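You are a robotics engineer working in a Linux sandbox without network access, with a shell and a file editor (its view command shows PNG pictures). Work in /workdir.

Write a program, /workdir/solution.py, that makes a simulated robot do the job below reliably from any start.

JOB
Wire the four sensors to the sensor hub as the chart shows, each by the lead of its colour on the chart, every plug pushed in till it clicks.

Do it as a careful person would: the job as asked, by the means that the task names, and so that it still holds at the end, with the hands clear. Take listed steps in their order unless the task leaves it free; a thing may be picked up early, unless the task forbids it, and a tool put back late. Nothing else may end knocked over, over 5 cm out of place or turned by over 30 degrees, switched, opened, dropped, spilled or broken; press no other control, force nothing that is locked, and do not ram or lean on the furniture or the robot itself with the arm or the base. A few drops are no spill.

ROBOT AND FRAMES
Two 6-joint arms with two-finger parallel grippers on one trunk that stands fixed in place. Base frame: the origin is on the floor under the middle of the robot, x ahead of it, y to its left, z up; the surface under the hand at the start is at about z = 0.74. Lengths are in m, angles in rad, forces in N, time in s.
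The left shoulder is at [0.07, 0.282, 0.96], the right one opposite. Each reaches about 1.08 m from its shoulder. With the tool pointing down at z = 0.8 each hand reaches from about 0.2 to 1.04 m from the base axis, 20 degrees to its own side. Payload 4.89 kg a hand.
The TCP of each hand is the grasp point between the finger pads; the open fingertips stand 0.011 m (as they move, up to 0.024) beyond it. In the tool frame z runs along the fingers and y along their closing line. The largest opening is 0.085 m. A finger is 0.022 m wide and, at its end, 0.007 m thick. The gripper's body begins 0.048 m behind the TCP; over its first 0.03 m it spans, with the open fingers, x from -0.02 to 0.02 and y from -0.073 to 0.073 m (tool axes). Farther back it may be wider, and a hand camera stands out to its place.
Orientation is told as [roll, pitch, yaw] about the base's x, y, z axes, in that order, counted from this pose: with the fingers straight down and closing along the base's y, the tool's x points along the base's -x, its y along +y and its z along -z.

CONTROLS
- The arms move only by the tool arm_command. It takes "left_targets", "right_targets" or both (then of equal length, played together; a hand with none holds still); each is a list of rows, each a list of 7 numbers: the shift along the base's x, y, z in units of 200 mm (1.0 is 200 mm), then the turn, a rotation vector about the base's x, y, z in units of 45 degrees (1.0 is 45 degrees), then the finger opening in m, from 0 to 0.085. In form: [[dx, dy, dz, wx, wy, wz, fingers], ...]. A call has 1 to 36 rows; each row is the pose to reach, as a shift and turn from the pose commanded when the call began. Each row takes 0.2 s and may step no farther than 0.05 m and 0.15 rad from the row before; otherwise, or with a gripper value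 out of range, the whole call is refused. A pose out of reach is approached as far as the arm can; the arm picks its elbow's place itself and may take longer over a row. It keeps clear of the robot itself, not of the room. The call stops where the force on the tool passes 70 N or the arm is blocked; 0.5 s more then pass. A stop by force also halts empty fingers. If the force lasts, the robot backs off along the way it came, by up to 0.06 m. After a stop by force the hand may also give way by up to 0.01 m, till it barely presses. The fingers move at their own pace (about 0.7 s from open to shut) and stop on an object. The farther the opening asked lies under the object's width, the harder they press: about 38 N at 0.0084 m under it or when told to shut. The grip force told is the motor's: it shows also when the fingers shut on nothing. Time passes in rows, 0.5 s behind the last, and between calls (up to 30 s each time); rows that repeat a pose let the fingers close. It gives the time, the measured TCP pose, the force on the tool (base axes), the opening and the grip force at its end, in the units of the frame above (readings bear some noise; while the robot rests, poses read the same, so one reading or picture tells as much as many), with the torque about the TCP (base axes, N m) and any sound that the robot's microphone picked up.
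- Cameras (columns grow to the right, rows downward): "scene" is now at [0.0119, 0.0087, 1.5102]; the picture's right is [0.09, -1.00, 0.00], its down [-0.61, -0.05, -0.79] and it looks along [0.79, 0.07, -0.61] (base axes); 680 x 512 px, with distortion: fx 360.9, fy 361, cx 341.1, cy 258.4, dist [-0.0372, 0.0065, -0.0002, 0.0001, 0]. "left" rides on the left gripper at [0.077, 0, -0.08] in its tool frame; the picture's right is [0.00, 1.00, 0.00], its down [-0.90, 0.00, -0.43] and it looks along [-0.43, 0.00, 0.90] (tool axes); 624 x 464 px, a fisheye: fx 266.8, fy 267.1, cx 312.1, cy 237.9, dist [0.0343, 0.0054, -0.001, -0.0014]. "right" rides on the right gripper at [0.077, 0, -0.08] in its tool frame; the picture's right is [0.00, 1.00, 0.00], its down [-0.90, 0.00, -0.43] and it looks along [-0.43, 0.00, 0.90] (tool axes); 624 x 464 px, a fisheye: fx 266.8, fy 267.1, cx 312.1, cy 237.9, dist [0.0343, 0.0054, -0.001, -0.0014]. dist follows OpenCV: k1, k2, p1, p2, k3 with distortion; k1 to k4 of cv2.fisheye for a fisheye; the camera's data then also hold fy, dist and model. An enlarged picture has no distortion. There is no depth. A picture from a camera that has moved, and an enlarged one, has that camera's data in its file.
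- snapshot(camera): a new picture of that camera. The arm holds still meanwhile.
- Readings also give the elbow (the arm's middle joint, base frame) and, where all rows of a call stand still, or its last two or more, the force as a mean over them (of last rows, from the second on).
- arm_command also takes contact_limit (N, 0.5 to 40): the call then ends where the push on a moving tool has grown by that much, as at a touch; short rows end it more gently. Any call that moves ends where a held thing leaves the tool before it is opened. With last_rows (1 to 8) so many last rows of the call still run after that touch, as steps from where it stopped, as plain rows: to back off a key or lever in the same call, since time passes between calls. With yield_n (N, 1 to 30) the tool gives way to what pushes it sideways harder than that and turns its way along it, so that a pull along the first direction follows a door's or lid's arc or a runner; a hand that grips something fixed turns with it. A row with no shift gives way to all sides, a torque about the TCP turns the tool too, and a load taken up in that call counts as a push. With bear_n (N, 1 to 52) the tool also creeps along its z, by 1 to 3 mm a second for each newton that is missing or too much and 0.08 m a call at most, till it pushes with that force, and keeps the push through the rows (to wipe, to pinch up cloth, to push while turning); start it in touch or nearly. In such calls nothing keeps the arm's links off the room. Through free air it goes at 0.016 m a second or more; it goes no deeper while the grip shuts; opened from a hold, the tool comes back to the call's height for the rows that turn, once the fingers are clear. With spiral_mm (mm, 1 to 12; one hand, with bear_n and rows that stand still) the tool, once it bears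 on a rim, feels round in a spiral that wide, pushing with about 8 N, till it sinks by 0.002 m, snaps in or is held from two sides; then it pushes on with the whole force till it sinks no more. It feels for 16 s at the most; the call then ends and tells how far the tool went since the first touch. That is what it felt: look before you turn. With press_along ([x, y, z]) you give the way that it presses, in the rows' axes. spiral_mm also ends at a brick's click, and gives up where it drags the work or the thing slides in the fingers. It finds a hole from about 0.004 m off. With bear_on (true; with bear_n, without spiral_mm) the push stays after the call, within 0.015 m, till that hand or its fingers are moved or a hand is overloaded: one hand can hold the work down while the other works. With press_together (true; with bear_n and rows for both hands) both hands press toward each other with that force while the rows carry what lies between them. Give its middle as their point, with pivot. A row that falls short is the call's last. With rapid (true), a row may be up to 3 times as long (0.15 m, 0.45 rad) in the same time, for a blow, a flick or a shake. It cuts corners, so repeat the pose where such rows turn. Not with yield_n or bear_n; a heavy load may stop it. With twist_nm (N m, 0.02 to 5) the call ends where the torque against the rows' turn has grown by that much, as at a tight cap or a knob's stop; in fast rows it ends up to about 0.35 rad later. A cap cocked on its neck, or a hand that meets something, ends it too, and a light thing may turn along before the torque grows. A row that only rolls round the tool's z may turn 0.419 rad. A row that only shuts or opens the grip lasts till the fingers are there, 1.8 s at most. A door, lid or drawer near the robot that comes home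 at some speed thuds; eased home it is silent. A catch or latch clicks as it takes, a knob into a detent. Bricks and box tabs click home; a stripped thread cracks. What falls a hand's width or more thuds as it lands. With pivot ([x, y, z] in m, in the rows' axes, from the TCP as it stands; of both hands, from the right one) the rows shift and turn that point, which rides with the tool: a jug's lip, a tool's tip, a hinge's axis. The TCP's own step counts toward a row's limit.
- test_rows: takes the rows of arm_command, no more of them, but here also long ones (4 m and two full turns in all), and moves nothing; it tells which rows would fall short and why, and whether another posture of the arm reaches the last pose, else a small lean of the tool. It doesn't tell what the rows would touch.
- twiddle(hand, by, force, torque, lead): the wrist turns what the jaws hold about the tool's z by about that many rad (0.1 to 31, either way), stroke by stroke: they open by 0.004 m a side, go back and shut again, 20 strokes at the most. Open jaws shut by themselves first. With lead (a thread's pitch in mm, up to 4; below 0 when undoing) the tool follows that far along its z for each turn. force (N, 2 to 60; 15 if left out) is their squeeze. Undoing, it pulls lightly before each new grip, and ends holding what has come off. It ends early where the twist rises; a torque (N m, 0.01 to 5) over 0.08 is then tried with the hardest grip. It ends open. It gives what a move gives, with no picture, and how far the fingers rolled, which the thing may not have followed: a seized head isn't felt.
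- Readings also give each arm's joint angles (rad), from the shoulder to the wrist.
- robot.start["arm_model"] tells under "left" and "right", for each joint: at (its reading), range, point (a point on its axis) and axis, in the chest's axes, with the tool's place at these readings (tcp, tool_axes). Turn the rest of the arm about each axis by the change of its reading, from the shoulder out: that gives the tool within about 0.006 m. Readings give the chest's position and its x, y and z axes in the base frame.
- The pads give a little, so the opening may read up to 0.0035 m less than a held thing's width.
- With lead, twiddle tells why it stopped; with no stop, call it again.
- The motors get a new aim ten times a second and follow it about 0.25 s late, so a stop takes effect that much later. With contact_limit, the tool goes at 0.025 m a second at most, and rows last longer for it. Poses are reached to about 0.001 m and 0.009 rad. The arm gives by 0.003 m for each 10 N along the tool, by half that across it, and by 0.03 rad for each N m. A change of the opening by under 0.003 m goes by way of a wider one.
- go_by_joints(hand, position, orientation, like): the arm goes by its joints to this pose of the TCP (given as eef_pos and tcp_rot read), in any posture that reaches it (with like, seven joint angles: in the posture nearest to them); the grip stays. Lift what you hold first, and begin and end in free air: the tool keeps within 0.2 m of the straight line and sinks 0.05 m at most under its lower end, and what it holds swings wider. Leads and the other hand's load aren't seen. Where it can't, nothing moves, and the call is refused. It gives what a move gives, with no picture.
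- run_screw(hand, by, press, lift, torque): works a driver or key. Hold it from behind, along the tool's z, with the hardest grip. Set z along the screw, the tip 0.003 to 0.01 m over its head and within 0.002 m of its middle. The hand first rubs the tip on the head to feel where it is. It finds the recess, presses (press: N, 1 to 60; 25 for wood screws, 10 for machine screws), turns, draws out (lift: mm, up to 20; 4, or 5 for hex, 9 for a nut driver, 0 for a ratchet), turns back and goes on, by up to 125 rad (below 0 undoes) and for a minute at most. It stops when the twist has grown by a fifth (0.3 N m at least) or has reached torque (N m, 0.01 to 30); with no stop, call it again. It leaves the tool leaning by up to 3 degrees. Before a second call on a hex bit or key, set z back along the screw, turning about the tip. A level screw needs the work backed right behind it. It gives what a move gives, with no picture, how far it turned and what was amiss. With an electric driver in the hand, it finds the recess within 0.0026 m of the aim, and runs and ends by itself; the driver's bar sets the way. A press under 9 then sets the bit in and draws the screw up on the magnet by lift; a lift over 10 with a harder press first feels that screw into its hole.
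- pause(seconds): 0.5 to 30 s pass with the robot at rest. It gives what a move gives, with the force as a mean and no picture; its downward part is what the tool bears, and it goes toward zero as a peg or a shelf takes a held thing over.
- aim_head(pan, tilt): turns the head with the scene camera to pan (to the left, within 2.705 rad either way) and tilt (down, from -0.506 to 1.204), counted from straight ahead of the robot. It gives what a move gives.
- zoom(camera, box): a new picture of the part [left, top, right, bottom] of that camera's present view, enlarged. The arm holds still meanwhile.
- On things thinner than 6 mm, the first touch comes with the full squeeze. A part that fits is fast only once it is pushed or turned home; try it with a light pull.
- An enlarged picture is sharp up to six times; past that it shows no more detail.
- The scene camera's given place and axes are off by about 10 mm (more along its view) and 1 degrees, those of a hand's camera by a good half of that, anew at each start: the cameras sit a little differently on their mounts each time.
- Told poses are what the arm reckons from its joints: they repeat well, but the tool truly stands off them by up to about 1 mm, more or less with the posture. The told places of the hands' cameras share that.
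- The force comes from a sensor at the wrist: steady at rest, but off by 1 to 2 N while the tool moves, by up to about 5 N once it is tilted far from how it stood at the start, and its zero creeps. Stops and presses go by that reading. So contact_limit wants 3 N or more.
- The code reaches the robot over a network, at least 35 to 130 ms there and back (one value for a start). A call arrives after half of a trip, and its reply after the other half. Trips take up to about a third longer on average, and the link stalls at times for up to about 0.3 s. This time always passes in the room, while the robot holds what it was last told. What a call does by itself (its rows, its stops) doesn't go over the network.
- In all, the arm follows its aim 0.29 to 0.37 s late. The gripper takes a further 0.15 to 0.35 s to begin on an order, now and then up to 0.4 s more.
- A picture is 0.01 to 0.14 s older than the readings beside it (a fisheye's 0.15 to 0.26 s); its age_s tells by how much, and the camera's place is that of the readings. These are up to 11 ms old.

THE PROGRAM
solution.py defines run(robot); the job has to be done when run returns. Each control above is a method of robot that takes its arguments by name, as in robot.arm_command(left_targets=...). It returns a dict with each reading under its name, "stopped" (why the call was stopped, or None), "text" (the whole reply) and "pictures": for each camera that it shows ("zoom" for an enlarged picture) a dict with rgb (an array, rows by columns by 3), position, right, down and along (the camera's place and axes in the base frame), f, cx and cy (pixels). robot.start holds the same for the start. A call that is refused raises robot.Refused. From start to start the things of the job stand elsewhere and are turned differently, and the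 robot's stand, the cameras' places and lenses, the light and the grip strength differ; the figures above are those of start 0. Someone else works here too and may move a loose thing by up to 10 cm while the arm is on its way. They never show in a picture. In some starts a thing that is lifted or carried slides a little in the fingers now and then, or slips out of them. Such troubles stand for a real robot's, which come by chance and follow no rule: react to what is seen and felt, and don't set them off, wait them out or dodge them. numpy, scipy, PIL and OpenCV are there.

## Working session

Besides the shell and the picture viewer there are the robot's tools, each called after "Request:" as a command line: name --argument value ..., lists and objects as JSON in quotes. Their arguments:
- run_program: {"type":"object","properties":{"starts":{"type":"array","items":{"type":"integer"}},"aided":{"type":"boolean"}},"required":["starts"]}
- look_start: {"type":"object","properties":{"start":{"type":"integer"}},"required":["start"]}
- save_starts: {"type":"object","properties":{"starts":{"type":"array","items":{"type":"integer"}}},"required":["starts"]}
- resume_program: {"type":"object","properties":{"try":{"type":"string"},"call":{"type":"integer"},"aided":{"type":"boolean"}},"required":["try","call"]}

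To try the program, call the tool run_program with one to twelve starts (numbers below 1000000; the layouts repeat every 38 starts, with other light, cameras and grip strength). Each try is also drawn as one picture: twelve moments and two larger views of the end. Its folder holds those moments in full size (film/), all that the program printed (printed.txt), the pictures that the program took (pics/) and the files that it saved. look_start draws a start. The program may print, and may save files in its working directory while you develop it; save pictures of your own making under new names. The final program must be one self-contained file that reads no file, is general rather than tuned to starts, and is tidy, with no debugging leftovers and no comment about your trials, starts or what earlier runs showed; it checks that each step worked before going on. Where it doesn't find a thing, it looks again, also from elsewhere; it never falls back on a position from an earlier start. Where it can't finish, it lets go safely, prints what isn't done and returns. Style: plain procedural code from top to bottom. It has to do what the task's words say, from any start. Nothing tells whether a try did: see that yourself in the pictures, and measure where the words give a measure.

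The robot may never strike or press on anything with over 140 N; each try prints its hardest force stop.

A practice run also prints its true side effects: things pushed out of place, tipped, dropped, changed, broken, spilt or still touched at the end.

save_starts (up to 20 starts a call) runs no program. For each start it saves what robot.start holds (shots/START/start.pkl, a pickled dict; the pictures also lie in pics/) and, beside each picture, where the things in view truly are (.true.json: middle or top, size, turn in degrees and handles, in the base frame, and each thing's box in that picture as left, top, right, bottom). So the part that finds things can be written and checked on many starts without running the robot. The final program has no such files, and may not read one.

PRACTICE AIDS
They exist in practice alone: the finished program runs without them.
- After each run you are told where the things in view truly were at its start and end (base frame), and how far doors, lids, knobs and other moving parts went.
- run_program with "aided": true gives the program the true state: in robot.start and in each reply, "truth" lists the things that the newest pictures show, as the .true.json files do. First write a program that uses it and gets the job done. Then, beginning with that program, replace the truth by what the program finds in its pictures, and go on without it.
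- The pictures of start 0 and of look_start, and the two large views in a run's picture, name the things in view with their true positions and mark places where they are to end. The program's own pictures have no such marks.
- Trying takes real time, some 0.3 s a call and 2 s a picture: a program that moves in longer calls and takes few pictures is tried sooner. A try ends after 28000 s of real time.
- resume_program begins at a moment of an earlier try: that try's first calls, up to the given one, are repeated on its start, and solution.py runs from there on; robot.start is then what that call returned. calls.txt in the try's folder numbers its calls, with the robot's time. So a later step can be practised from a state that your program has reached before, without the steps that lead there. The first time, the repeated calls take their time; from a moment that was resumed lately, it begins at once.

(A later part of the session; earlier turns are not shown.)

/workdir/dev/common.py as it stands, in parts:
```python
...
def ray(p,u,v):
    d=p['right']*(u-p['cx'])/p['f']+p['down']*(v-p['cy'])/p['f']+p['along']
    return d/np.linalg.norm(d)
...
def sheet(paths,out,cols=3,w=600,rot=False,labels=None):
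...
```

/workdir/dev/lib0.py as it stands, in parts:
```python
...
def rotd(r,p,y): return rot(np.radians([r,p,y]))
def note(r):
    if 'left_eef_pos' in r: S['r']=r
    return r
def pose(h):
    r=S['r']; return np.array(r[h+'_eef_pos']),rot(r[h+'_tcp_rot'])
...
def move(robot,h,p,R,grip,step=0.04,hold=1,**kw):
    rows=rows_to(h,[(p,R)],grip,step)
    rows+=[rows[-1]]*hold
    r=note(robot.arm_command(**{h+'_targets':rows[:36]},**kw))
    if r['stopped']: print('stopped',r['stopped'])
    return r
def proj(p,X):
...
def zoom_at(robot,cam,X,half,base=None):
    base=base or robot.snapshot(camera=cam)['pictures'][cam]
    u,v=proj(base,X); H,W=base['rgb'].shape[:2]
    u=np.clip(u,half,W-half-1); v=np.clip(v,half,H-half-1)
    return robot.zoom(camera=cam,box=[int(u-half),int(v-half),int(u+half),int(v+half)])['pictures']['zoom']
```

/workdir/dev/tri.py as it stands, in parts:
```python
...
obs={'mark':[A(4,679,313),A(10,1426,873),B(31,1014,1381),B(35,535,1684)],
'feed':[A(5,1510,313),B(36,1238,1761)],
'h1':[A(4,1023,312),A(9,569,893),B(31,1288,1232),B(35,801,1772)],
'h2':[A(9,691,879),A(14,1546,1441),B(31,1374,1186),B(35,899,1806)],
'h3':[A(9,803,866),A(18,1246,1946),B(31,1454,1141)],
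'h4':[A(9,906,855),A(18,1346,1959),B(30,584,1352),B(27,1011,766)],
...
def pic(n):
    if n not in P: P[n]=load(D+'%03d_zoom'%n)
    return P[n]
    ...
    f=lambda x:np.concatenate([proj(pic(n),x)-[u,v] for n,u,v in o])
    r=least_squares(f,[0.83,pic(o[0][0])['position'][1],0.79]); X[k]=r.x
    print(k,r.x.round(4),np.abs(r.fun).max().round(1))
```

```bash
cd /workdir/dev; cat > ba.py <<'E'
exec(open('tri.py').read().split("X={}")[0])
names=['feed','mark','h1','h2','h3','h4','h5','h6','heat','chain']
def rect(p,c,ey,ez,half,res):
    g=np.arange(-half,half+res/2,res); Y,Z=np.meshgrid(g,g)
    uv=proj(p,c+Y[...,None]*ey+Z[...,None]*ez).astype(np.float32)
    return cv2.remap(p['rgb'],uv[...,0],uv[...,1],cv2.INTER_CUBIC),g
tiles=[];O=[]
for k in names:
  for n,u,v in obs[k]:
    p=pic(n); d=ray(p,u,v); c=p['position']+d*(0.8175-p['position'][0])/d[0]
    im,g=rect(p,c,np.array([0,-1.,0]),np.array([0,0,-1.]),0.012,0.0001)
    G=im.astype(np.float32).max(2)
    best=None
    for R in np.arange(2.6,4.2,0.05):
        gg=np.arange(-45,46)/10; r=np.hypot(*np.meshgrid(gg,gg))
        ring=np.exp(-(r-R)**2/(2*0.2**2)); inn=np.exp(-(r-R+0.8)**2/(2*0.25**2))
        K=ring/ring.sum()-inn/inn.sum()
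        s=cv2.filter2D(G,-1,K.astype(np.float32))[100:141,100:141]
        j,i=np.unravel_index(s.argmax(),s.shape)
        if best is None or s.max()>best[0]: best=(s.max(),R,g[100+i],g[100+j])
    uv=proj(p,c+best[2]*np.array([0,-1.,0])+best[3]*np.array([0,0,-1.]))
    O.append((k,n,uv)); print(k,n,np.round(best,4))
    tiles.append(im[...,::-1])
sheet(tiles,'../v/a.png',9,180)
Rc=np.array([[0,1,0],[-0.9025,0,-0.4306],[-0.4306,0,0.9025]])
def cor(p,h):
    M=np.array([p['right'],p['down'],p['along']]).T
    q=dict(p); q['position']=p['position']+M@h[:3]
    M=M@Rotation.from_rotvec(h[3:6]).as_matrix(); q['right'],q['down'],q['along']=M.T
    q['f']=p['f']
    return q
def f(x):
    Xs=x[6:].reshape(-1,3)
    return np.concatenate([proj(cor(pic(n),x[:6]),Xs[names.index(k)])-uv for k,n,uv in O])
ys=[.31,.195,.09,.054,.018,-.018,-.054,-.09,-.195,-.31]
r=least_squares(f,np.r_[np.zeros(6),np.ravel([[0.8175,y,0.795] for y in ys])],loss='soft_l1')
print(r.x[:6].round(4)); print(r.x[6:].reshape(-1,3).round(4))
for o,e in zip(O,r.fun.reshape(-1,2)): print(o[0],o[1],e.round(1))
E
python3 ba.py
```

```text
feed 5 [ 5.35854e+01  3.45000e+00 -0.00000e+00  3.00000e-04]
feed 36 [ 1.66724e+01  3.25000e+00  2.00000e-04 -3.00000e-04]
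mark 4 [ 5.5823e+01  3.5000e+00 -1.0000e-04  2.0000e-04]
mark 10 [ 5.58194e+01  3.50000e+00 -1.00000e-04  2.00000e-04]
mark 31 [ 2.75503e+01  3.45000e+00 -0.00000e+00 -3.00000e-04]
mark 35 [ 1.8854e+01  3.4500e+00 -4.0000e-04 -9.0000e-04]
h1 4 [5.30132e+01 3.45000e+00 1.00000e-04 3.00000e-04]
h1 9 [ 4.74759e+01  3.50000e+00 -0.00000e+00  1.00000e-04]
h1 31 [1.80166e+01 3.35000e+00 3.00000e-04 9.00000e-04]
h1 35 [1.83846e+01 3.35000e+00 1.00000e-04 1.10000e-03]
h2 9 [ 4.75331e+01  3.45000e+00 -0.00000e+00  2.00000e-04]
h2 14 [ 3.83595e+01  3.45000e+00 -2.00000e-04  3.00000e-04]
h2 31 [ 1.65754e+01  3.35000e+00 -0.00000e+00  6.00000e-04]
h2 35 [ 1.69573e+01  3.35000e+00 -1.00000e-04  3.00000e-04]
h3 9 [ 4.50762e+01  3.45000e+00 -0.00000e+00  3.00000e-04]
h3 18 [ 5.00969e+01  3.40000e+00 -1.00000e-04  3.00000e-04]
h3 31 [ 1.57365e+01  3.35000e+00 -1.00000e-04  2.00000e-03]
h4 9 [4.36179e+01 3.45000e+00 1.00000e-04 1.00000e-04]
h4 18 [ 4.75561e+01  3.45000e+00 -4.00000e-04  3.00000e-04]
h4 30 [1.78472e+01 3.35000e+00 3.00000e-04 8.00000e-04]
h4 27 [ 3.42946e+01  3.40000e+00 -1.60000e-03 -1.00000e-04]
h5 13 [4.51275e+01 3.50000e+00 1.00000e-04 4.00000e-04]
h5 18 [ 4.53761e+01  3.45000e+00 -3.00000e-04  2.00000e-04]
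h5 27 [ 3.74836e+01  3.35000e+00 -1.00000e-04  2.00000e-04]
h5 30 [1.74472e+01 3.35000e+00 4.00000e-04 6.00000e-04]
h6 18 [ 4.33763e+01  3.45000e+00 -1.00000e-04  2.00000e-04]
h6 23 [ 5.49683e+01  3.45000e+00 -4.00000e-04  4.00000e-04]
h6 27 [ 3.70357e+01  3.40000e+00 -3.00000e-04  6.00000e-04]
h6 30 [1.4901e+01 3.3500e+00 5.0000e-04 6.0000e-04]
heat 17 [ 4.91319e+01  3.55000e+00 -1.00000e-04 -0.00000e+00]
heat 23 [ 4.6826e+01  3.5500e+00  1.0000e-04 -1.0000e-04]
heat 30 [ 1.83615e+01  3.40000e+00 -3.00000e-04 -5.00000e-04]
chain 22 [ 5.70552e+01  3.60000e+00  2.00000e-04 -1.00000e-04]
chain 26 [ 6.23768e+01  3.60000e+00 -0.00000e+00  2.00000e-04]
[-0.0008 -0.0015 -0.0043  0.0032  0.0014  0.0009]
[[ 0.815   0.3096  0.7937]
 [ 0.8146  0.1945  0.794 ]
 [ 0.8143  0.0895  0.7942]
 [ 0.8144  0.0535  0.7942]
 [ 0.8146  0.0173  0.7941]
 [ 0.8142 -0.0186  0.7942]
 [ 0.814  -0.0546  0.7943]
 [ 0.8141 -0.0907  0.7942]
 [ 0.8139 -0.1958  0.7944]
 [ 0.8124 -0.3097  0.7954]]
feed 5 [-0.2 -0.1]
feed 36 [0.3 0.1]
mark 4 [0.1 0.3]
mark 10 [-1.3 -0.5]
mark 31 [ 0.8 -0.3]
mark 35 [-0.1 -0.1]
h1 4 [1.1 0.6]
h1 9 [-0.8 -0.3]
h1 31 [ 0.3 -0.4]
h1 35 [-0.6 -0.3]
h2 9 [-0.4 -0.6]
h2 14 [0.2 0.2]
h2 31 [ 0.6 -0.2]
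h2 35 [-0.4  0.2]
h3 9 [-0.4 -1. ]
h3 18 [0.3 0.6]
h3 31 [0.2 0.5]
h4 9 [-0.3 -1.3]
h4 18 [1.1 0.6]
h4 30 [-0.1  0.3]
h4 27 [-0.3  0.4]
h5 13 [-0.  -0.4]
h5 18 [0.9 0.4]
h5 27 [-0.6  0.3]
h5 30 [-0.2  0. ]
h6 18 [ 0.1 -0.1]
h6 23 [ 1.9 -0.3]
h6 27 [-1.8  0.4]
h6 30 [-0.1  0.3]
heat 17 [ 0.3 -0.3]
heat 23 [ 0.1 -0.1]
heat 30 [-0.3  0.6]
chain 22 [ 2.7 -0.2]
chain 26 [-2.3  0.1]
```

View /workdir/v/a.png

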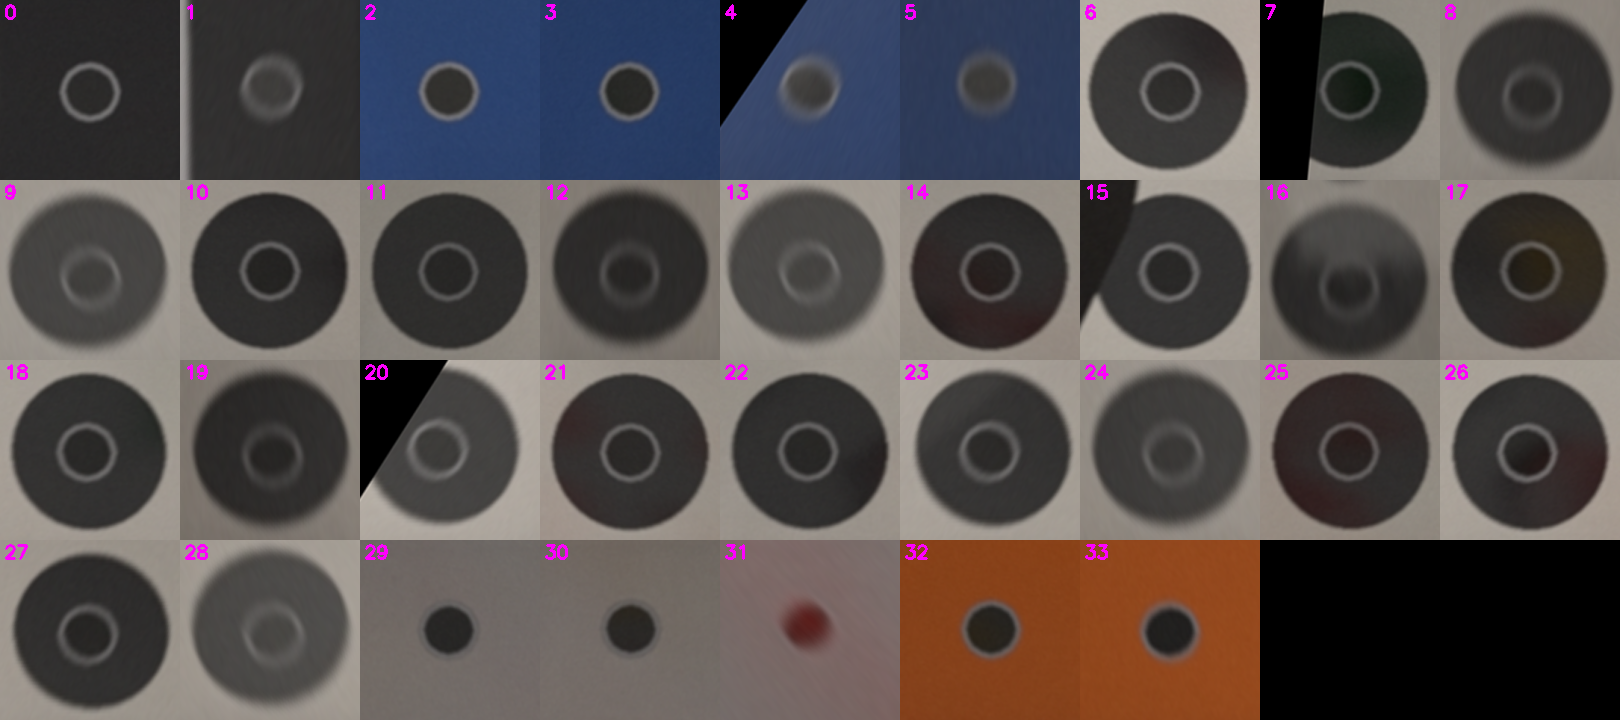

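```bash
cd /workdir; cat > dev/e2.py <<'E'
def show(tag,r,h):
    print(tag,r['time_s'],r[h+'_eef_pos'],r[h+'_tcp_rot'],'F',r[h+'_wrist_force'],'M',r[h+'_moment'],'op',r[h+'_opening'],r[h+'_finger_force'],'stop',r['stopped'])
    for l in r['text'].split('\n'):
        if not l.startswith(('left_','right_','chest','head','time_s','left j','right j')): print('   >',l)
def run(robot):
    note(robot.start); h='left'
    move(robot,'right',[0.5,-0.4,1.05],rotd(0,0,0),0.085)
    for pitch,op in ((0,0.015),(-15,0.015),(-15,0.032),(-25,0.015)):
        r=move(robot,h,[0.70,0.075,0.785],rotd(0,pitch,-80),op,hold=3); show('above',r,h)
        r=move(robot,h,[0.70,0.075,0.755],rotd(0,pitch,-80),op,contact_limit=3); show('touch',r,h)
        r=note(robot.pause(seconds=0.5)); show('rest',r,h)
        r=move(robot,h,[0.70,0.075,0.785],rotd(0,pitch,-80),op)
    c=np.array([0.667,0.046,0.748]); psi=-87; a=np.array([np.cos(np.radians(psi)),np.sin(np.radians(psi)),0])
    R=rotd(0,-15,psi); g=c-0.005*a; tcp=g-R[:,2]*0.016
    move(robot,h,tcp+[0,0,0.04],R,0.032)
    b=robot.snapshot(camera=h)['pictures'][h]; zoom_at(robot,h,c,80,b)
    r=move(robot,h,tcp,R,0.032); show('down',r,h)
    r=move(robot,h,tcp,R,0.0,hold=4); show('shut',r,h)
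    b=robot.snapshot(camera=h)['pictures'][h]; zoom_at(robot,h,c,60,b)
    r=move(robot,h,tcp+[0,0,0.06],R,0.0); show('up',r,h)
    r=move(robot,h,[0.70,0.08,0.83],rotd(0,-15,0),0.0,hold=2); show('turned',r,h)
    p,R=pose(h)
    b=robot.snapshot(camera=h); print([t for t in b['truth'] if t['name']=='green plug']); b=b['pictures'][h]; zoom_at(robot,h,p+R[:,2]*0.016,60,b)
    # side view
    Rr=rotd(65,0,0)@Rotation.from_rotvec([0,0,-np.pi/2]).as_matrix()
    r=move(robot,'right',[0.66,-0.2,0.92],Rr,0.085); show('r',r,'right')
    r=move(robot,'right',[0.70,-0.06,0.83],Rr,0.085,hold=2); show('r',r,'right')
    b=robot.snapshot(camera='right')['pictures']['right']; zoom_at(robot,'right',p+R[:,2]*0.016,55,b); zoom_at(robot,'right',p-R[:,2]*0.05,130,b)
    r=move(robot,'right',[0.6,-0.3,0.95],Rr,0.085)
    sock=np.array([0.8146,0.1945,0.794]); R=rotd(0,-15,0); n=np.array([1.,0,0])
    tcp=sock-0.030*n-R[:,2]*0.016
    for d in (0.03,0.004):
        r=move(robot,h,tcp-d*n,R,0.0,hold=2); show('pre',r,h)
        b=robot.snapshot(camera=h); print([t for t in b['truth'] if t['name']=='green plug']); b=b['pictures'][h]; zoom_at(robot,h,sock-0.02*n,60,b)
    for d in np.arange(-0.001,0.0151,0.002):
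        r=move(robot,h,tcp+d*n,R,0.0,hold=2); show('in %.3f'%d,r,h)
        if abs(r[h+'_wrist_force'][0])>35: break
    b=robot.snapshot(camera=h); print([t for t in b['truth'] if t['name']=='green plug']); b=b['pictures'][h]; zoom_at(robot,h,sock-0.02*n,60,b)
    p,R=pose(h)
    r=move(robot,h,p,R,0.032,hold=4); show('open',r,h)
    r=move(robot,h,p+[-0.02,0,0.06],R,0.032); show('up',r,h)
    b=robot.snapshot(camera=h); print([t for t in b['truth'] if t['name']=='green plug']); b=b['pictures'][h]; zoom_at(robot,h,sock-0.02*n,60,b)
E
cat dev/lib0.py dev/e2.py > solution.py
```

```text
(no output)
```

Request:
run_program --starts '[0]' --aided true

```text
start 0: the program ran to its end; ended at 63 s after 55 calls; force stops 0; side effects: none; picture: runs/006_start0/film.png
truly, at the start (base frame, m): yellow lead middle [0.647, -0.268, 0.743]; yellow plug middle [0.61, -0.117, 0.748], turned 24.0 degrees; yellow plug middle [0.658, -0.129, 0.748], turned 6.0 degrees; green lead middle [0.638, 0.184, 0.743]; green plug middle [0.621, 0.03, 0.748], turned 179.0 degrees; green plug middle [0.667, 0.046, 0.748], turned 3.0 degrees; red lead middle [0.739, -0.173, 0.743]; red plug middle [0.671, -0.033, 0.748], turned 19.0 degrees; red plug middle [0.72, -0.034, 0.748], turned 19.0 degrees; blue lead middle [0.7, 0.28, 0.743]; blue plug middle [0.725, 0.126, 0.748], turned -166.0 degrees; blue plug middle [0.763, 0.155, 0.748], turned 18.0 degrees
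truly, at the end (base frame, m): yellow lead middle [0.647, -0.268, 0.743]; yellow plug middle [0.61, -0.117, 0.748], turned 24.0 degrees; yellow plug middle [0.658, -0.129, 0.748], turned 6.0 degrees; green lead middle [0.612, 0.156, 0.749]; green plug middle [0.626, -0.029, 0.748], turned -142.0 degrees; green plug middle [0.8, 0.195, 0.793], turned 174.0 degrees; red lead middle [0.739, -0.173, 0.743]; red plug middle [0.671, -0.033, 0.748], turned 19.0 degrees; red plug middle [0.72, -0.034, 0.748], turned 19.0 degrees; blue lead middle [0.7, 0.28, 0.743]; blue plug middle [0.725, 0.126, 0.748], turned -166.0 degrees; blue plug middle [0.763, 0.155, 0.748], turned 18.0 degrees; wiring chart middle [1.022, 0.13, 0.903], turned -91.0 degrees
.791], 'size': [0.016, 0.015, 0.05], 'yaw': 145.0, 'tilt': 90, 'foot_top_z': [0.783, 0.799]}]
pre 47.3 [0.7766, 0.1948, 0.8098] [0.0, -0.265, 0.0] F [-0.5, -0.7, -1.0] M [0.1, -0.09, 0.02] op 0.0152 37.7 stop None
[{'name': 'green plug', 'centre': [0.625, -0.029, 0.748], 'size': [0.016, 0.015, 0.05], 'yaw': -138.0, 'tilt': 90, 'foot_top_z': [0.737, 0.759]}, {'name': 'green plug', 'centre': [0.786, 0.195, 0.792], 'size': [0.016, 0.015, 0.05], 'yaw': 144.0, 'tilt': 90, 'foot_top_z': [0.783, 0.8]}]
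in -0.001 48.7 [0.7796, 0.194, 0.8093] [-0.002, -0.257, 0.0] F [-0.2, -0.5, -1.6] M [0.07, -0.06, 0.01] op 0.0152 38.0 stop None
in 0.001 49.9 [0.7816, 0.1942, 0.8094] [-0.002, -0.257, 0.0] F [-0.5, -0.4, -1.2] M [0.05, -0.09, 0.01] op 0.0152 37.8 stop None
in 0.003 51.1 [0.7825, 0.1949, 0.8103] [-0.002, -0.264, -0.001] F [-2.6, -1.8, -1.3] M [0.06, -0.06, -0.02] op 0.0152 37.4 stop None
in 0.005 52.4 [0.7845, 0.1948, 0.8102] [0.007, -0.262, -0.005] F [-5.9, -1.3, 0.7] M [0.03, -0.11, -0.03] op 0.0152 37.8 stop None
in 0.007 53.6 [0.7865, 0.1946, 0.8103] [0.0, -0.262, -0.002] F [-11.4, 2.2, 4.4] M [0.04, -0.09, 0.06] op 0.0152 37.8 stop None
in 0.009 54.9 [0.7901, 0.1949, 0.8103] [0.0, -0.265, -0.002] F [-9.2, 1.9, 6.0] M [0.06, -0.1, 0.07] op 0.0152 38.2 stop None
   > heard: snap
in 0.011 56.1 [0.7904, 0.1946, 0.8103] [0.004, -0.264, 0.009] F [-12.0, 1.5, 6.0] M [0.02, -0.12, 0.04] op 0.0152 38.1 stop None
in 0.013 57.3 [0.7909, 0.1947, 0.8106] [-0.003, -0.248, 0.004] F [-23.0, 3.7, 10.0] M [0.07, 0.06, 0.08] op 0.0152 37.9 stop None
in 0.015 58.6 [0.7912, 0.1947, 0.8102] [0.002, -0.25, -0.005] F [-37.2, 5.9, 15.1] M [0.22, 0.28, 0.21] op 0.0152 37.8 stop None
[{'name': 'green plug', 'centre': [0.626, -0.029, 0.748], 'size': [0.016, 0.015, 0.05], 'yaw': -142.0, 'tilt': 90, 'foot_top_z': [0.737, 0.759]}, {'name': 'green plug', 'centre': [0.8, 0.195, 0.792], 'size': [0.016, 0.015, 0.05], 'yaw': 176.0, 'tilt': 92, 'foot_top_z': [0.784, 0.801]}]
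open 61.8 [0.7911, 0.1948, 0.8104] [0.0, -0.248, -0.005] F [-0.8, -0.7, -1.1] M [0.1, -0.15, 0.02] op 0.032 0.1 stop None
up 63.0 [0.7814, 0.193, 0.8644] [0.004, -0.274, -0.005] F [-0.6, -0.8, -1.6] M [0.11, -0.13, 0.02] op 0.032 0.0 stop None
[{'name': 'green plug', 'centre': [0.626, -0.029, 0.748], 'size': [0.016, 0.015, 0.05], 'yaw': -142.0, 'tilt': 90, 'foot_top_z': [0.737, 0.759]}, {'name': 'green plug', 'centre': [0.8, 0.195, 0.793], 'size': [0.016, 0.015, 0.05], 'yaw': 174.0, 'tilt': 91, 'foot_top_z': [0.784, 0.801]}]
```

```bash
cd /workdir/dev; head -n 32 ../runs/006_start0/printed.txt | cut -c1-420; python3 -c "
from common import *
fs=sorted(glob.glob('../runs/006_start0/pics/*.png'))[3:]
sheet([f for f in fs if 'zoom' in f],'../v/a.png',3,560,rot=True)
sheet([f for f in fs if 'zoom' not in f],'../v/b.png',3,500,rot=True)
"
```

```text
above 5.5 [0.7002, 0.075, 0.7848] [0.0, 0.0, -1.396] F [-0.2, -0.1, 0.5] M [0.02, -0.03, 0.01] op 0.0148 0.0 stop None
stopped stopped in row 1 (left hand): the force on the tool changed by as much as was asked; the commanded pose now lies on the row's line, as far along as the tool got
touch 7.3 [0.7002, 0.0749, 0.7641] [0.0, 0.0, -1.396] F [-0.1, 0.0, 1.4] M [-0.02, 0.02, 0.01] op 0.0148 0.1 stop stopped in row 1 (left hand): the force on the tool changed by as much as was asked; the commanded pose now lies on the row's line, as far along as the tool got
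   > stopped in row 1 (left hand): the force on the tool changed by as much as was asked; the commanded pose now lies on the row's line, as far along as the tool got
rest 8.4 [0.7001, 0.0749, 0.7641] [0.0, 0.0, -1.396] F [0.2, -0.3, 0.3] M [0.04, 0.02, 0.01] op 0.0148 0.0 stop None
above 11.2 [0.7003, 0.0753, 0.7861] [-0.002, -0.264, -1.397] F [-0.7, -0.8, 0.7] M [0.13, -0.1, 0.04] op 0.0148 0.1 stop None
stopped stopped in row 1 (left hand): the force on the tool changed by as much as was asked; the commanded pose now lies on the row's line, as far along as the tool got
touch 13.0 [0.6997, 0.075, 0.7665] [-0.002, -0.264, -1.397] F [-0.3, -1.1, 1.8] M [0.2, -0.04, 0.03] op 0.0148 0.0 stop stopped in row 1 (left hand): the force on the tool changed by as much as was asked; the commanded pose now lies on the row's line, as far along as the tool got
   > stopped in row 1 (left hand): the force on the tool changed by as much as was asked; the commanded pose now lies on the row's line, as far along as the tool got
rest 14.1 [0.6997, 0.075, 0.7665] [-0.002, -0.264, -1.397] F [-0.1, -1.0, 1.4] M [0.2, 0.0, 0.02] op 0.0148 0.1 stop None
above 16.5 [0.7008, 0.075, 0.7858] [-0.002, -0.263, -1.397] F [0.0, -1.0, 0.6] M [0.17, 0.01, 0.01] op 0.032 0.0 stop None
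stopped stopped in row 1 (left hand): the force on the tool changed by as much as was asked; the commanded pose now lies on the row's line, as far along as the tool got
touch 18.3 [0.7002, 0.075, 0.7655] [-0.002, -0.263, -1.397] F [-0.1, -0.5, 1.2] M [0.12, -0.02, 0.02] op 0.032 0.0 stop stopped in row 1 (left hand): the force on the tool changed by as much as was asked; the commanded pose now lies on the row's line, as far along as the tool got
   > stopped in row 1 (left hand): the force on the tool changed by as much as was asked; the commanded pose now lies on the row's line, as far along as the tool got
rest 19.4 [0.7001, 0.075, 0.7655] [-0.002, -0.263, -1.397] F [0.2, -0.5, 1.0] M [0.13, 0.04, 0.01] op 0.032 0.1 stop None
above 22.0 [0.7002, 0.0754, 0.7857] [-0.007, -0.435, -1.392] F [-0.4, -1.6, 0.9] M [0.27, -0.05, 0.05] op 0.0148 0.2 stop None
stopped stopped in row 1 (left hand): the force on the tool changed by as much as was asked; the commanded pose now lies on the row's line, as far along as the tool got
touch 23.7 [0.7003, 0.075, 0.7668] [0.002, -0.435, -1.396] F [-0.7, -1.4, 2.1] M [0.27, -0.05, 0.05] op 0.0148 0.2 stop stopped in row 1 (left hand): the force on the tool changed by as much as was asked; the commanded pose now lies on the row's line, as far along as the tool got
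   > stopped in row 1 (left hand): the force on the tool changed by as much as was asked; the commanded pose now lies on the row's line, as far along as the tool got
rest 24.8 [0.7003, 0.075, 0.7668] [0.002, -0.435, -1.396] F [-0.4, -1.1, 1.3] M [0.24, -0.02, 0.04] op 0.0148 0.0 stop None
down 28.7 [0.6659, 0.0552, 0.7654] [-0.002, -0.268, -1.517] F [-1.9, 0.2, 7.3] M [0.22, -0.04, 0.01] op 0.032 0.1 stop None
shut 30.3 [0.6674, 0.0555, 0.7664] [0.0, -0.259, -1.517] F [-2.3, 0.4, 13.2] M [0.22, 0.04, 0.03] op 0.0152 38.2 stop None
up 31.9 [0.6657, 0.0552, 0.8185] [-0.002, -0.258, -1.515] F [-0.3, -0.4, 0.4] M [0.09, -0.04, 0.02] op 0.0152 37.3 stop None
turned 35.4 [0.7004, 0.0797, 0.8298] [0.0, -0.263, -0.009] F [-0.3, 0.0, -1.0] M [0.02, -0.07, -0.01] op 0.0152 37.6 stop None
[{'name': 'green plug', 'centre': [0.619, 0.016, 0.748], 'size': [0.016, 0.015, 0.05], 'yaw': -159.0, 'tilt': 90, 'foot_top_z': [0.738, 0.758]}, {'name': 'green plug', 'centre': [0.71, 0.08, 0.812], 'size': [0.016, 0.015, 0.05], 'yaw': 144.0, 'tilt': 90, 'foot_top_z': [0.803, 0.82]}]
r 39.4 [0.6596, -0.1999, 0.9196] [0.005, -1.133, 1.568] F [1.4, -0.8, -1.2] M [0.23, 0.06, 0.12] op 0.0852 0.0 stop None
r 41.4 [0.7, -0.06, 0.8299] [0.005, -1.133, 1.566] F [1.3, -0.6, -1.1] M [0.23, 0.06, 0.11] op 0.0852 0.1 stop None
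pre 45.9 [0.7509, 0.1947, 0.8089] [0.0, -0.265, 0.0] F [-0.2, -1.1, -1.2] M [0.15, -0.05, 0.03] op 0.0152 38.3 stop None
[{'name': 'green plug', 'centre': [0.625, -0.03, 0.748], 'size': [0.016, 0.015, 0.05], 'yaw': -137.0, 'tilt': 90, 'foot_top_z': [0.737, 0.759]}, {'name': 'green plug', 'centre': [0.76, 0.195, 0.791], 'size': [0.016, 0.015, 0.05], 'yaw': 145.0, 'tilt': 90, 'foot_top_z': [0.783, 0.799]}]
pre 47.3 [0.7766, 0.1948, 0.8098] [0.0, -0.265, 0.0] F [-0.5, -0.7, -1.0] M [0.1, -0.09, 0.02] op 0.0152 37.7 stop None
[{'name': 'green plug', 'centre': [0.625, -0.029, 0.748], 'size': [0.016, 0.015, 0.05], 'yaw': -138.0, 'tilt': 90, 'foot_top_z': [0.737, 0.759]}, {'name': 'green plug', 'centre': [0.786, 0.195, 0.792], 'size': [0.016, 0.015, 0.05], 'yaw': 144.0, 'tilt': 90, 'foot_top_z': [0.783, 0.8]}]
in -0.001 48.7 [0.7796, 0.194, 0.8093] [-0.002, -0.257, 0.0] F [-0.2, -0.5, -1.6] M [0.07, -0.06, 0.01] op 0.0152 38.0 stop None
```

View /workdir/v/a.png

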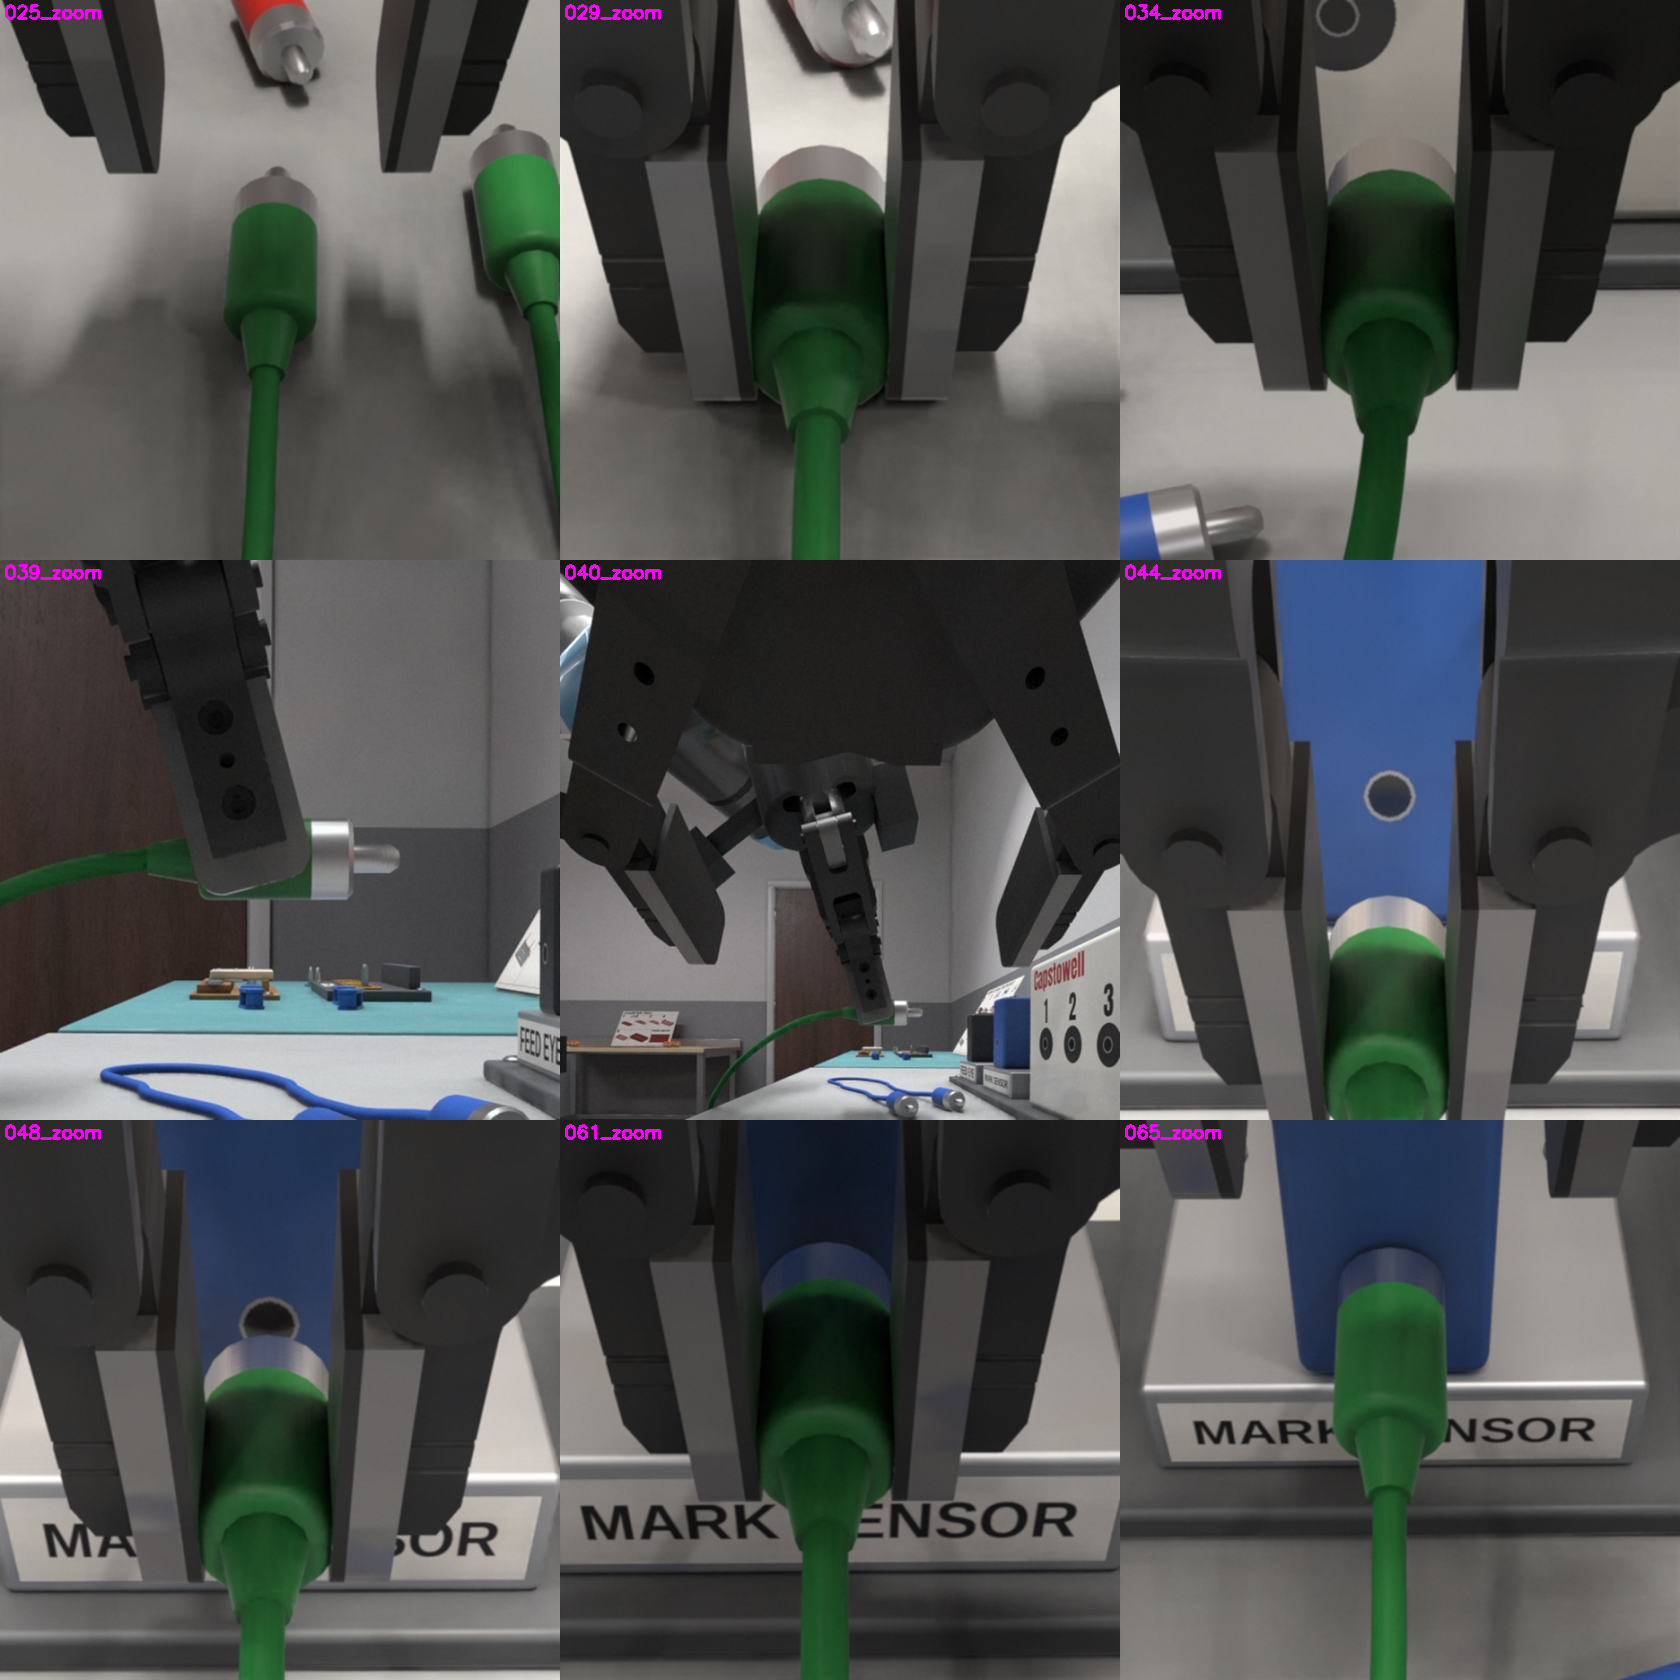

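View /workdir/v/b.png

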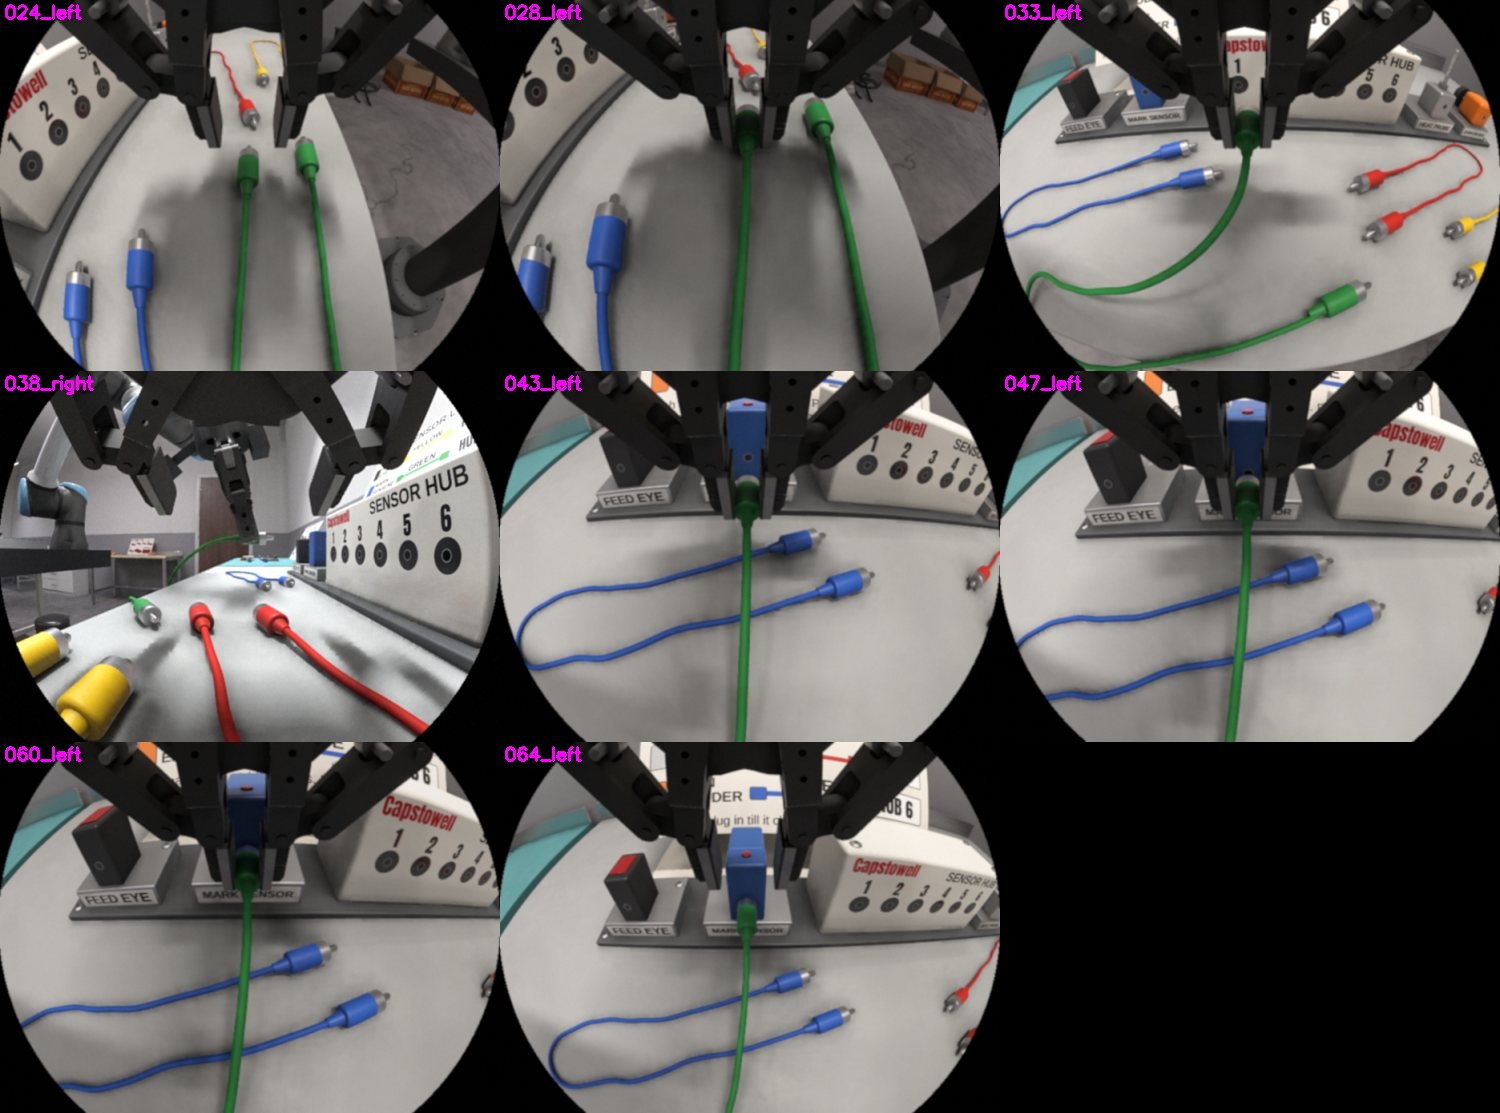

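```bash
cd /workdir; sed -n 34,44p runs/006_start0/calls.txt; cat > dev/e3.py <<'E'
def show(tag,r,h):
    ex=[l for l in r['text'].split('\n') if not l.startswith(('left_','right_','chest','head','time_s','left j','right j'))]
    print(tag,r['time_s'],r[h+'_eef_pos'],r[h+'_tcp_rot'],'F',r[h+'_wrist_force'],'op',r[h+'_opening'],ex, [(t['centre'],t['tilt']) for t in r['truth'] if t['name']=='green plug' and t['centre'][2]>0.76])
def run(robot):
    note(robot.start); h='left'
    R=rotd(0,-15,0); n=np.array([1.,0,0])
    seat=np.array([0.7905,0.1946,0.8120])
    move(robot,h,seat-0.016*n,R,0.0,hold=2)
    robot.snapshot(camera=h)
    r=move(robot,h,seat+0.004*n,R,0.0,contact_limit=22); show('push',r,h); print([k for k in r if 'left' not in k and 'right' not in k])
    for d in (0.0,0.002,0.004,0.006,0.008,0.010,0.012,0.016):
        r=move(robot,h,seat-d*n,R,0.0,hold=2); show('pull %.3f'%d,r,h)
    for off in ([0,0.002,0],[0,0.003,0],[0,0.0045,0],[0,0,0.003],[0,0,-0.003]):
        move(robot,h,seat-0.016*n+off,R,0.0,hold=2)
        r=move(robot,h,seat+0.004*n+off,R,0.0,contact_limit=22); show('push %s'%off,r,h)
        r=move(robot,h,seat-0.018*n+off,R,0.0,hold=2); show(' out',r,h)
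    for off in ([0,0.0,0],[0,0.003,0],[0,-0.003,0.004]):
        move(robot,h,seat-0.012*n+off,R,0.0,hold=2)
        r=note(robot.arm_command(left_targets=[[0,0,0,0,0,0,0]]*5,bear_n=22,spiral_mm=6,press_along=[1,0,0])); show('spiral %s'%off,r,h)
        r=move(robot,h,np.array(r['left_eef_pos'])-0.018*n,R,0.0,hold=2); show(' out',r,h)
    for off in ([0,0.0,0],[0,0.003,0]):
        move(robot,h,seat-0.012*n+off,R,0.0,hold=2)
        r=note(robot.arm_command(left_targets=[[0,0,0,0,0,0,0]]*8,bear_n=22,press_along=[1,0,0])); show('bear %s'%off,r,h)
        r=move(robot,h,np.array(r['left_eef_pos'])-0.018*n,R,0.0,hold=2); show(' out',r,h)
    # pictures of the right hand
    r=move(robot,'left',[0.70,0.19,0.85],R,0.0)
    r=move(robot,'right',[0.55,-0.25,1.0],rotd(0,0,0),0.028)
    robot.aim_head(pan=-0.3,tilt=0.7)
    for yaw in (0,90):
        r=move(robot,'right',[0.5,-0.1,1.1],rotd(0,0,0),0.028)
        r=move(robot,'right',[0.5,-0.1,1.15],rotd(0,35,-11)@Rotation.from_rotvec([0,0,np.radians(yaw)]).as_matrix(),0.028,hold=2); show('r',r,'right')
        p,Q=pose('right'); zoom_at(robot,'scene',p-Q[:,2]*0.08,85)
E
cat dev/lib0.py dev/e3.py > solution.py
```

```text
34 44.1 s arm_command
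35 45.9 s arm_command
36 46.0 s snapshot
37 46.0 s zoom
38 47.3 s arm_command
39 47.3 s snapshot
40 47.4 s zoom
41 48.7 s arm_command
42 49.9 s arm_command
43 51.1 s arm_command
44 52.4 s arm_command
```

Request:
resume_program --try "runs/006_start0" --call 38 --aided true

```text
start 0: the program ran to its end; ended at 132 s after 52 calls; force stops 0; side effects: sl green b is still touched; picture: runs/007_start0/film.png
truly, at the start (base frame, m): yellow lead middle [0.647, -0.268, 0.743]; yellow plug middle [0.61, -0.117, 0.748], turned 24.0 degrees; yellow plug middle [0.658, -0.129, 0.748], turned 6.0 degrees; green lead middle [0.638, 0.184, 0.743]; green plug middle [0.621, 0.03, 0.748], turned 179.0 degrees; green plug middle [0.667, 0.046, 0.748], turned 3.0 degrees; red lead middle [0.739, -0.173, 0.743]; red plug middle [0.671, -0.033, 0.748], turned 19.0 degrees; red plug middle [0.72, -0.034, 0.748], turned 19.0 degrees; blue lead middle [0.7, 0.28, 0.743]; blue plug middle [0.725, 0.126, 0.748], turned -166.0 degrees; blue plug middle [0.763, 0.155, 0.748], turned 18.0 degrees
truly, at the end (base frame, m): yellow lead middle [0.647, -0.268, 0.743]; yellow plug middle [0.61, -0.117, 0.748], turned 24.0 degrees; yellow plug middle [0.658, -0.129, 0.748], turned 6.0 degrees; green lead middle [0.577, 0.15, 0.743]; green plug middle [0.624, -0.03, 0.748], turned -151.0 degrees; green plug middle [0.709, 0.19, 0.831], turned -5.0 degrees; red lead middle [0.739, -0.173, 0.743]; red plug middle [0.671, -0.033, 0.748], turned 19.0 degrees; red plug middle [0.72, -0.034, 0.748], turned 19.0 degrees; blue lead middle [0.7, 0.28, 0.743]; blue plug middle [0.725, 0.126, 0.748], turned -166.0 degrees; blue plug middle [0.763, 0.155, 0.748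], turned 18.0 degrees; wiring chart middle [1.022, 0.13, 0.903], turned -91.0 degrees
(left hand): the force on the tool changed by as much as was asked; the commanded pose now lies on the row's line, as far along as the tool got"] [([0.791, 0.194, 0.788], 82)]
 out 80.2 [0.7732, 0.1947, 0.8091] [-0.003, -0.264, 0.0] F [-0.1, -0.5, -1.4] op 0.0152 [] [([0.782, 0.195, 0.79], 83)]
spiral [0, 0.0, 0] 86.2 [0.7913, 0.1944, 0.8159] [0.007, -0.185, 0.004] F [-2.2, -0.2, -1.4] op 0.0152 ['the left tool went since the first touch: [0.0085, -0.0003, 0.0032]', 'heard: snap', 'stopped in row 5 (left hand): it sank and bears again, or is held from two sides; the commanded pose is now the measured one'] [([0.799, 0.195, 0.797], 80)]
 out 87.4 [0.7741, 0.1947, 0.8158] [0.002, -0.258, 0.0] F [-0.1, -0.6, -0.9] op 0.0152 ['heard: pop'] [([0.783, 0.195, 0.797], 84)]
spiral [0, 0.003, 0] 95.6 [0.7913, 0.1951, 0.8169] [-0.007, -0.157, -0.009] F [-1.8, -0.8, -0.3] op 0.0152 ['the left tool went since the first touch: [0.0091, -0.0022, 0.0053]', 'stopped in row 5 (left hand): it sank and bears again, or is held from two sides; the commanded pose is now the measured one'] [([0.798, 0.195, 0.797], 78)]
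 out 96.9 [0.7734, 0.1951, 0.8166] [0.004, -0.258, -0.002] F [-0.2, -0.2, -1.2] op 0.0152 [] [([0.783, 0.195, 0.798], 84)]
spiral [0, -0.003, 0.004] 104.4 [0.7914, 0.1938, 0.8166] [0.023, -0.162, 0.002] F [-3.5, -0.4, 0.9] op 0.0152 ['the left tool went since the first touch: [0.0096, 0.0026, 0.001]', 'stopped in row 5 (left hand): it sank and bears again, or is held from two sides; the commanded pose is now the measured one'] [([0.798, 0.194, 0.797], 78)]
 out 105.6 [0.7741, 0.1939, 0.8163] [0.0, -0.26, -0.002] F [-0.3, -0.5, -1.3] op 0.0152 [] [([0.783, 0.194, 0.798], 84)]
bear [0, 0.0, 0] 109.1 [0.7905, 0.1945, 0.8136] [0.002, -0.251, 0.0] F [-18.4, 2.2, 4.0] op 0.0152 ['heard: snap'] [([0.799, 0.195, 0.795], 85)]
 out 110.3 [0.7778, 0.1946, 0.8121] [-0.005, -0.269, 0.001] F [-0.2, -0.7, -1.3] op 0.0152 ['heard: pop'] [([0.787, 0.195, 0.794], 86)]
bear [0, 0.003, 0] 113.8 [0.7903, 0.1948, 0.8132] [-0.003, -0.256, -0.004] F [-13.0, -4.8, 3.1] op 0.0152 ['heard: snap'] [([0.799, 0.195, 0.795], 85)]
 out 115.0 [0.7763, 0.198, 0.8117] [0.007, -0.269, 0.003] F [0.0, 0.0, -1.4] op 0.0152 ['heard: pop'] [([0.785, 0.198, 0.793], 86)]
r 125.5 [0.5003, -0.0996, 1.1506] [0.005, 0.609, -0.194] F [-0.2, 0.3, -0.6] op 0.0276 [] [([0.709, 0.19, 0.831], 86)]
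r 131.5 [0.5001, -0.0999, 1.1494] [-0.613, -0.004, -1.768] F [-0.2, 0.4, -0.1] op 0.0276 [] [([0.709, 0.19, 0.831], 86)]
```

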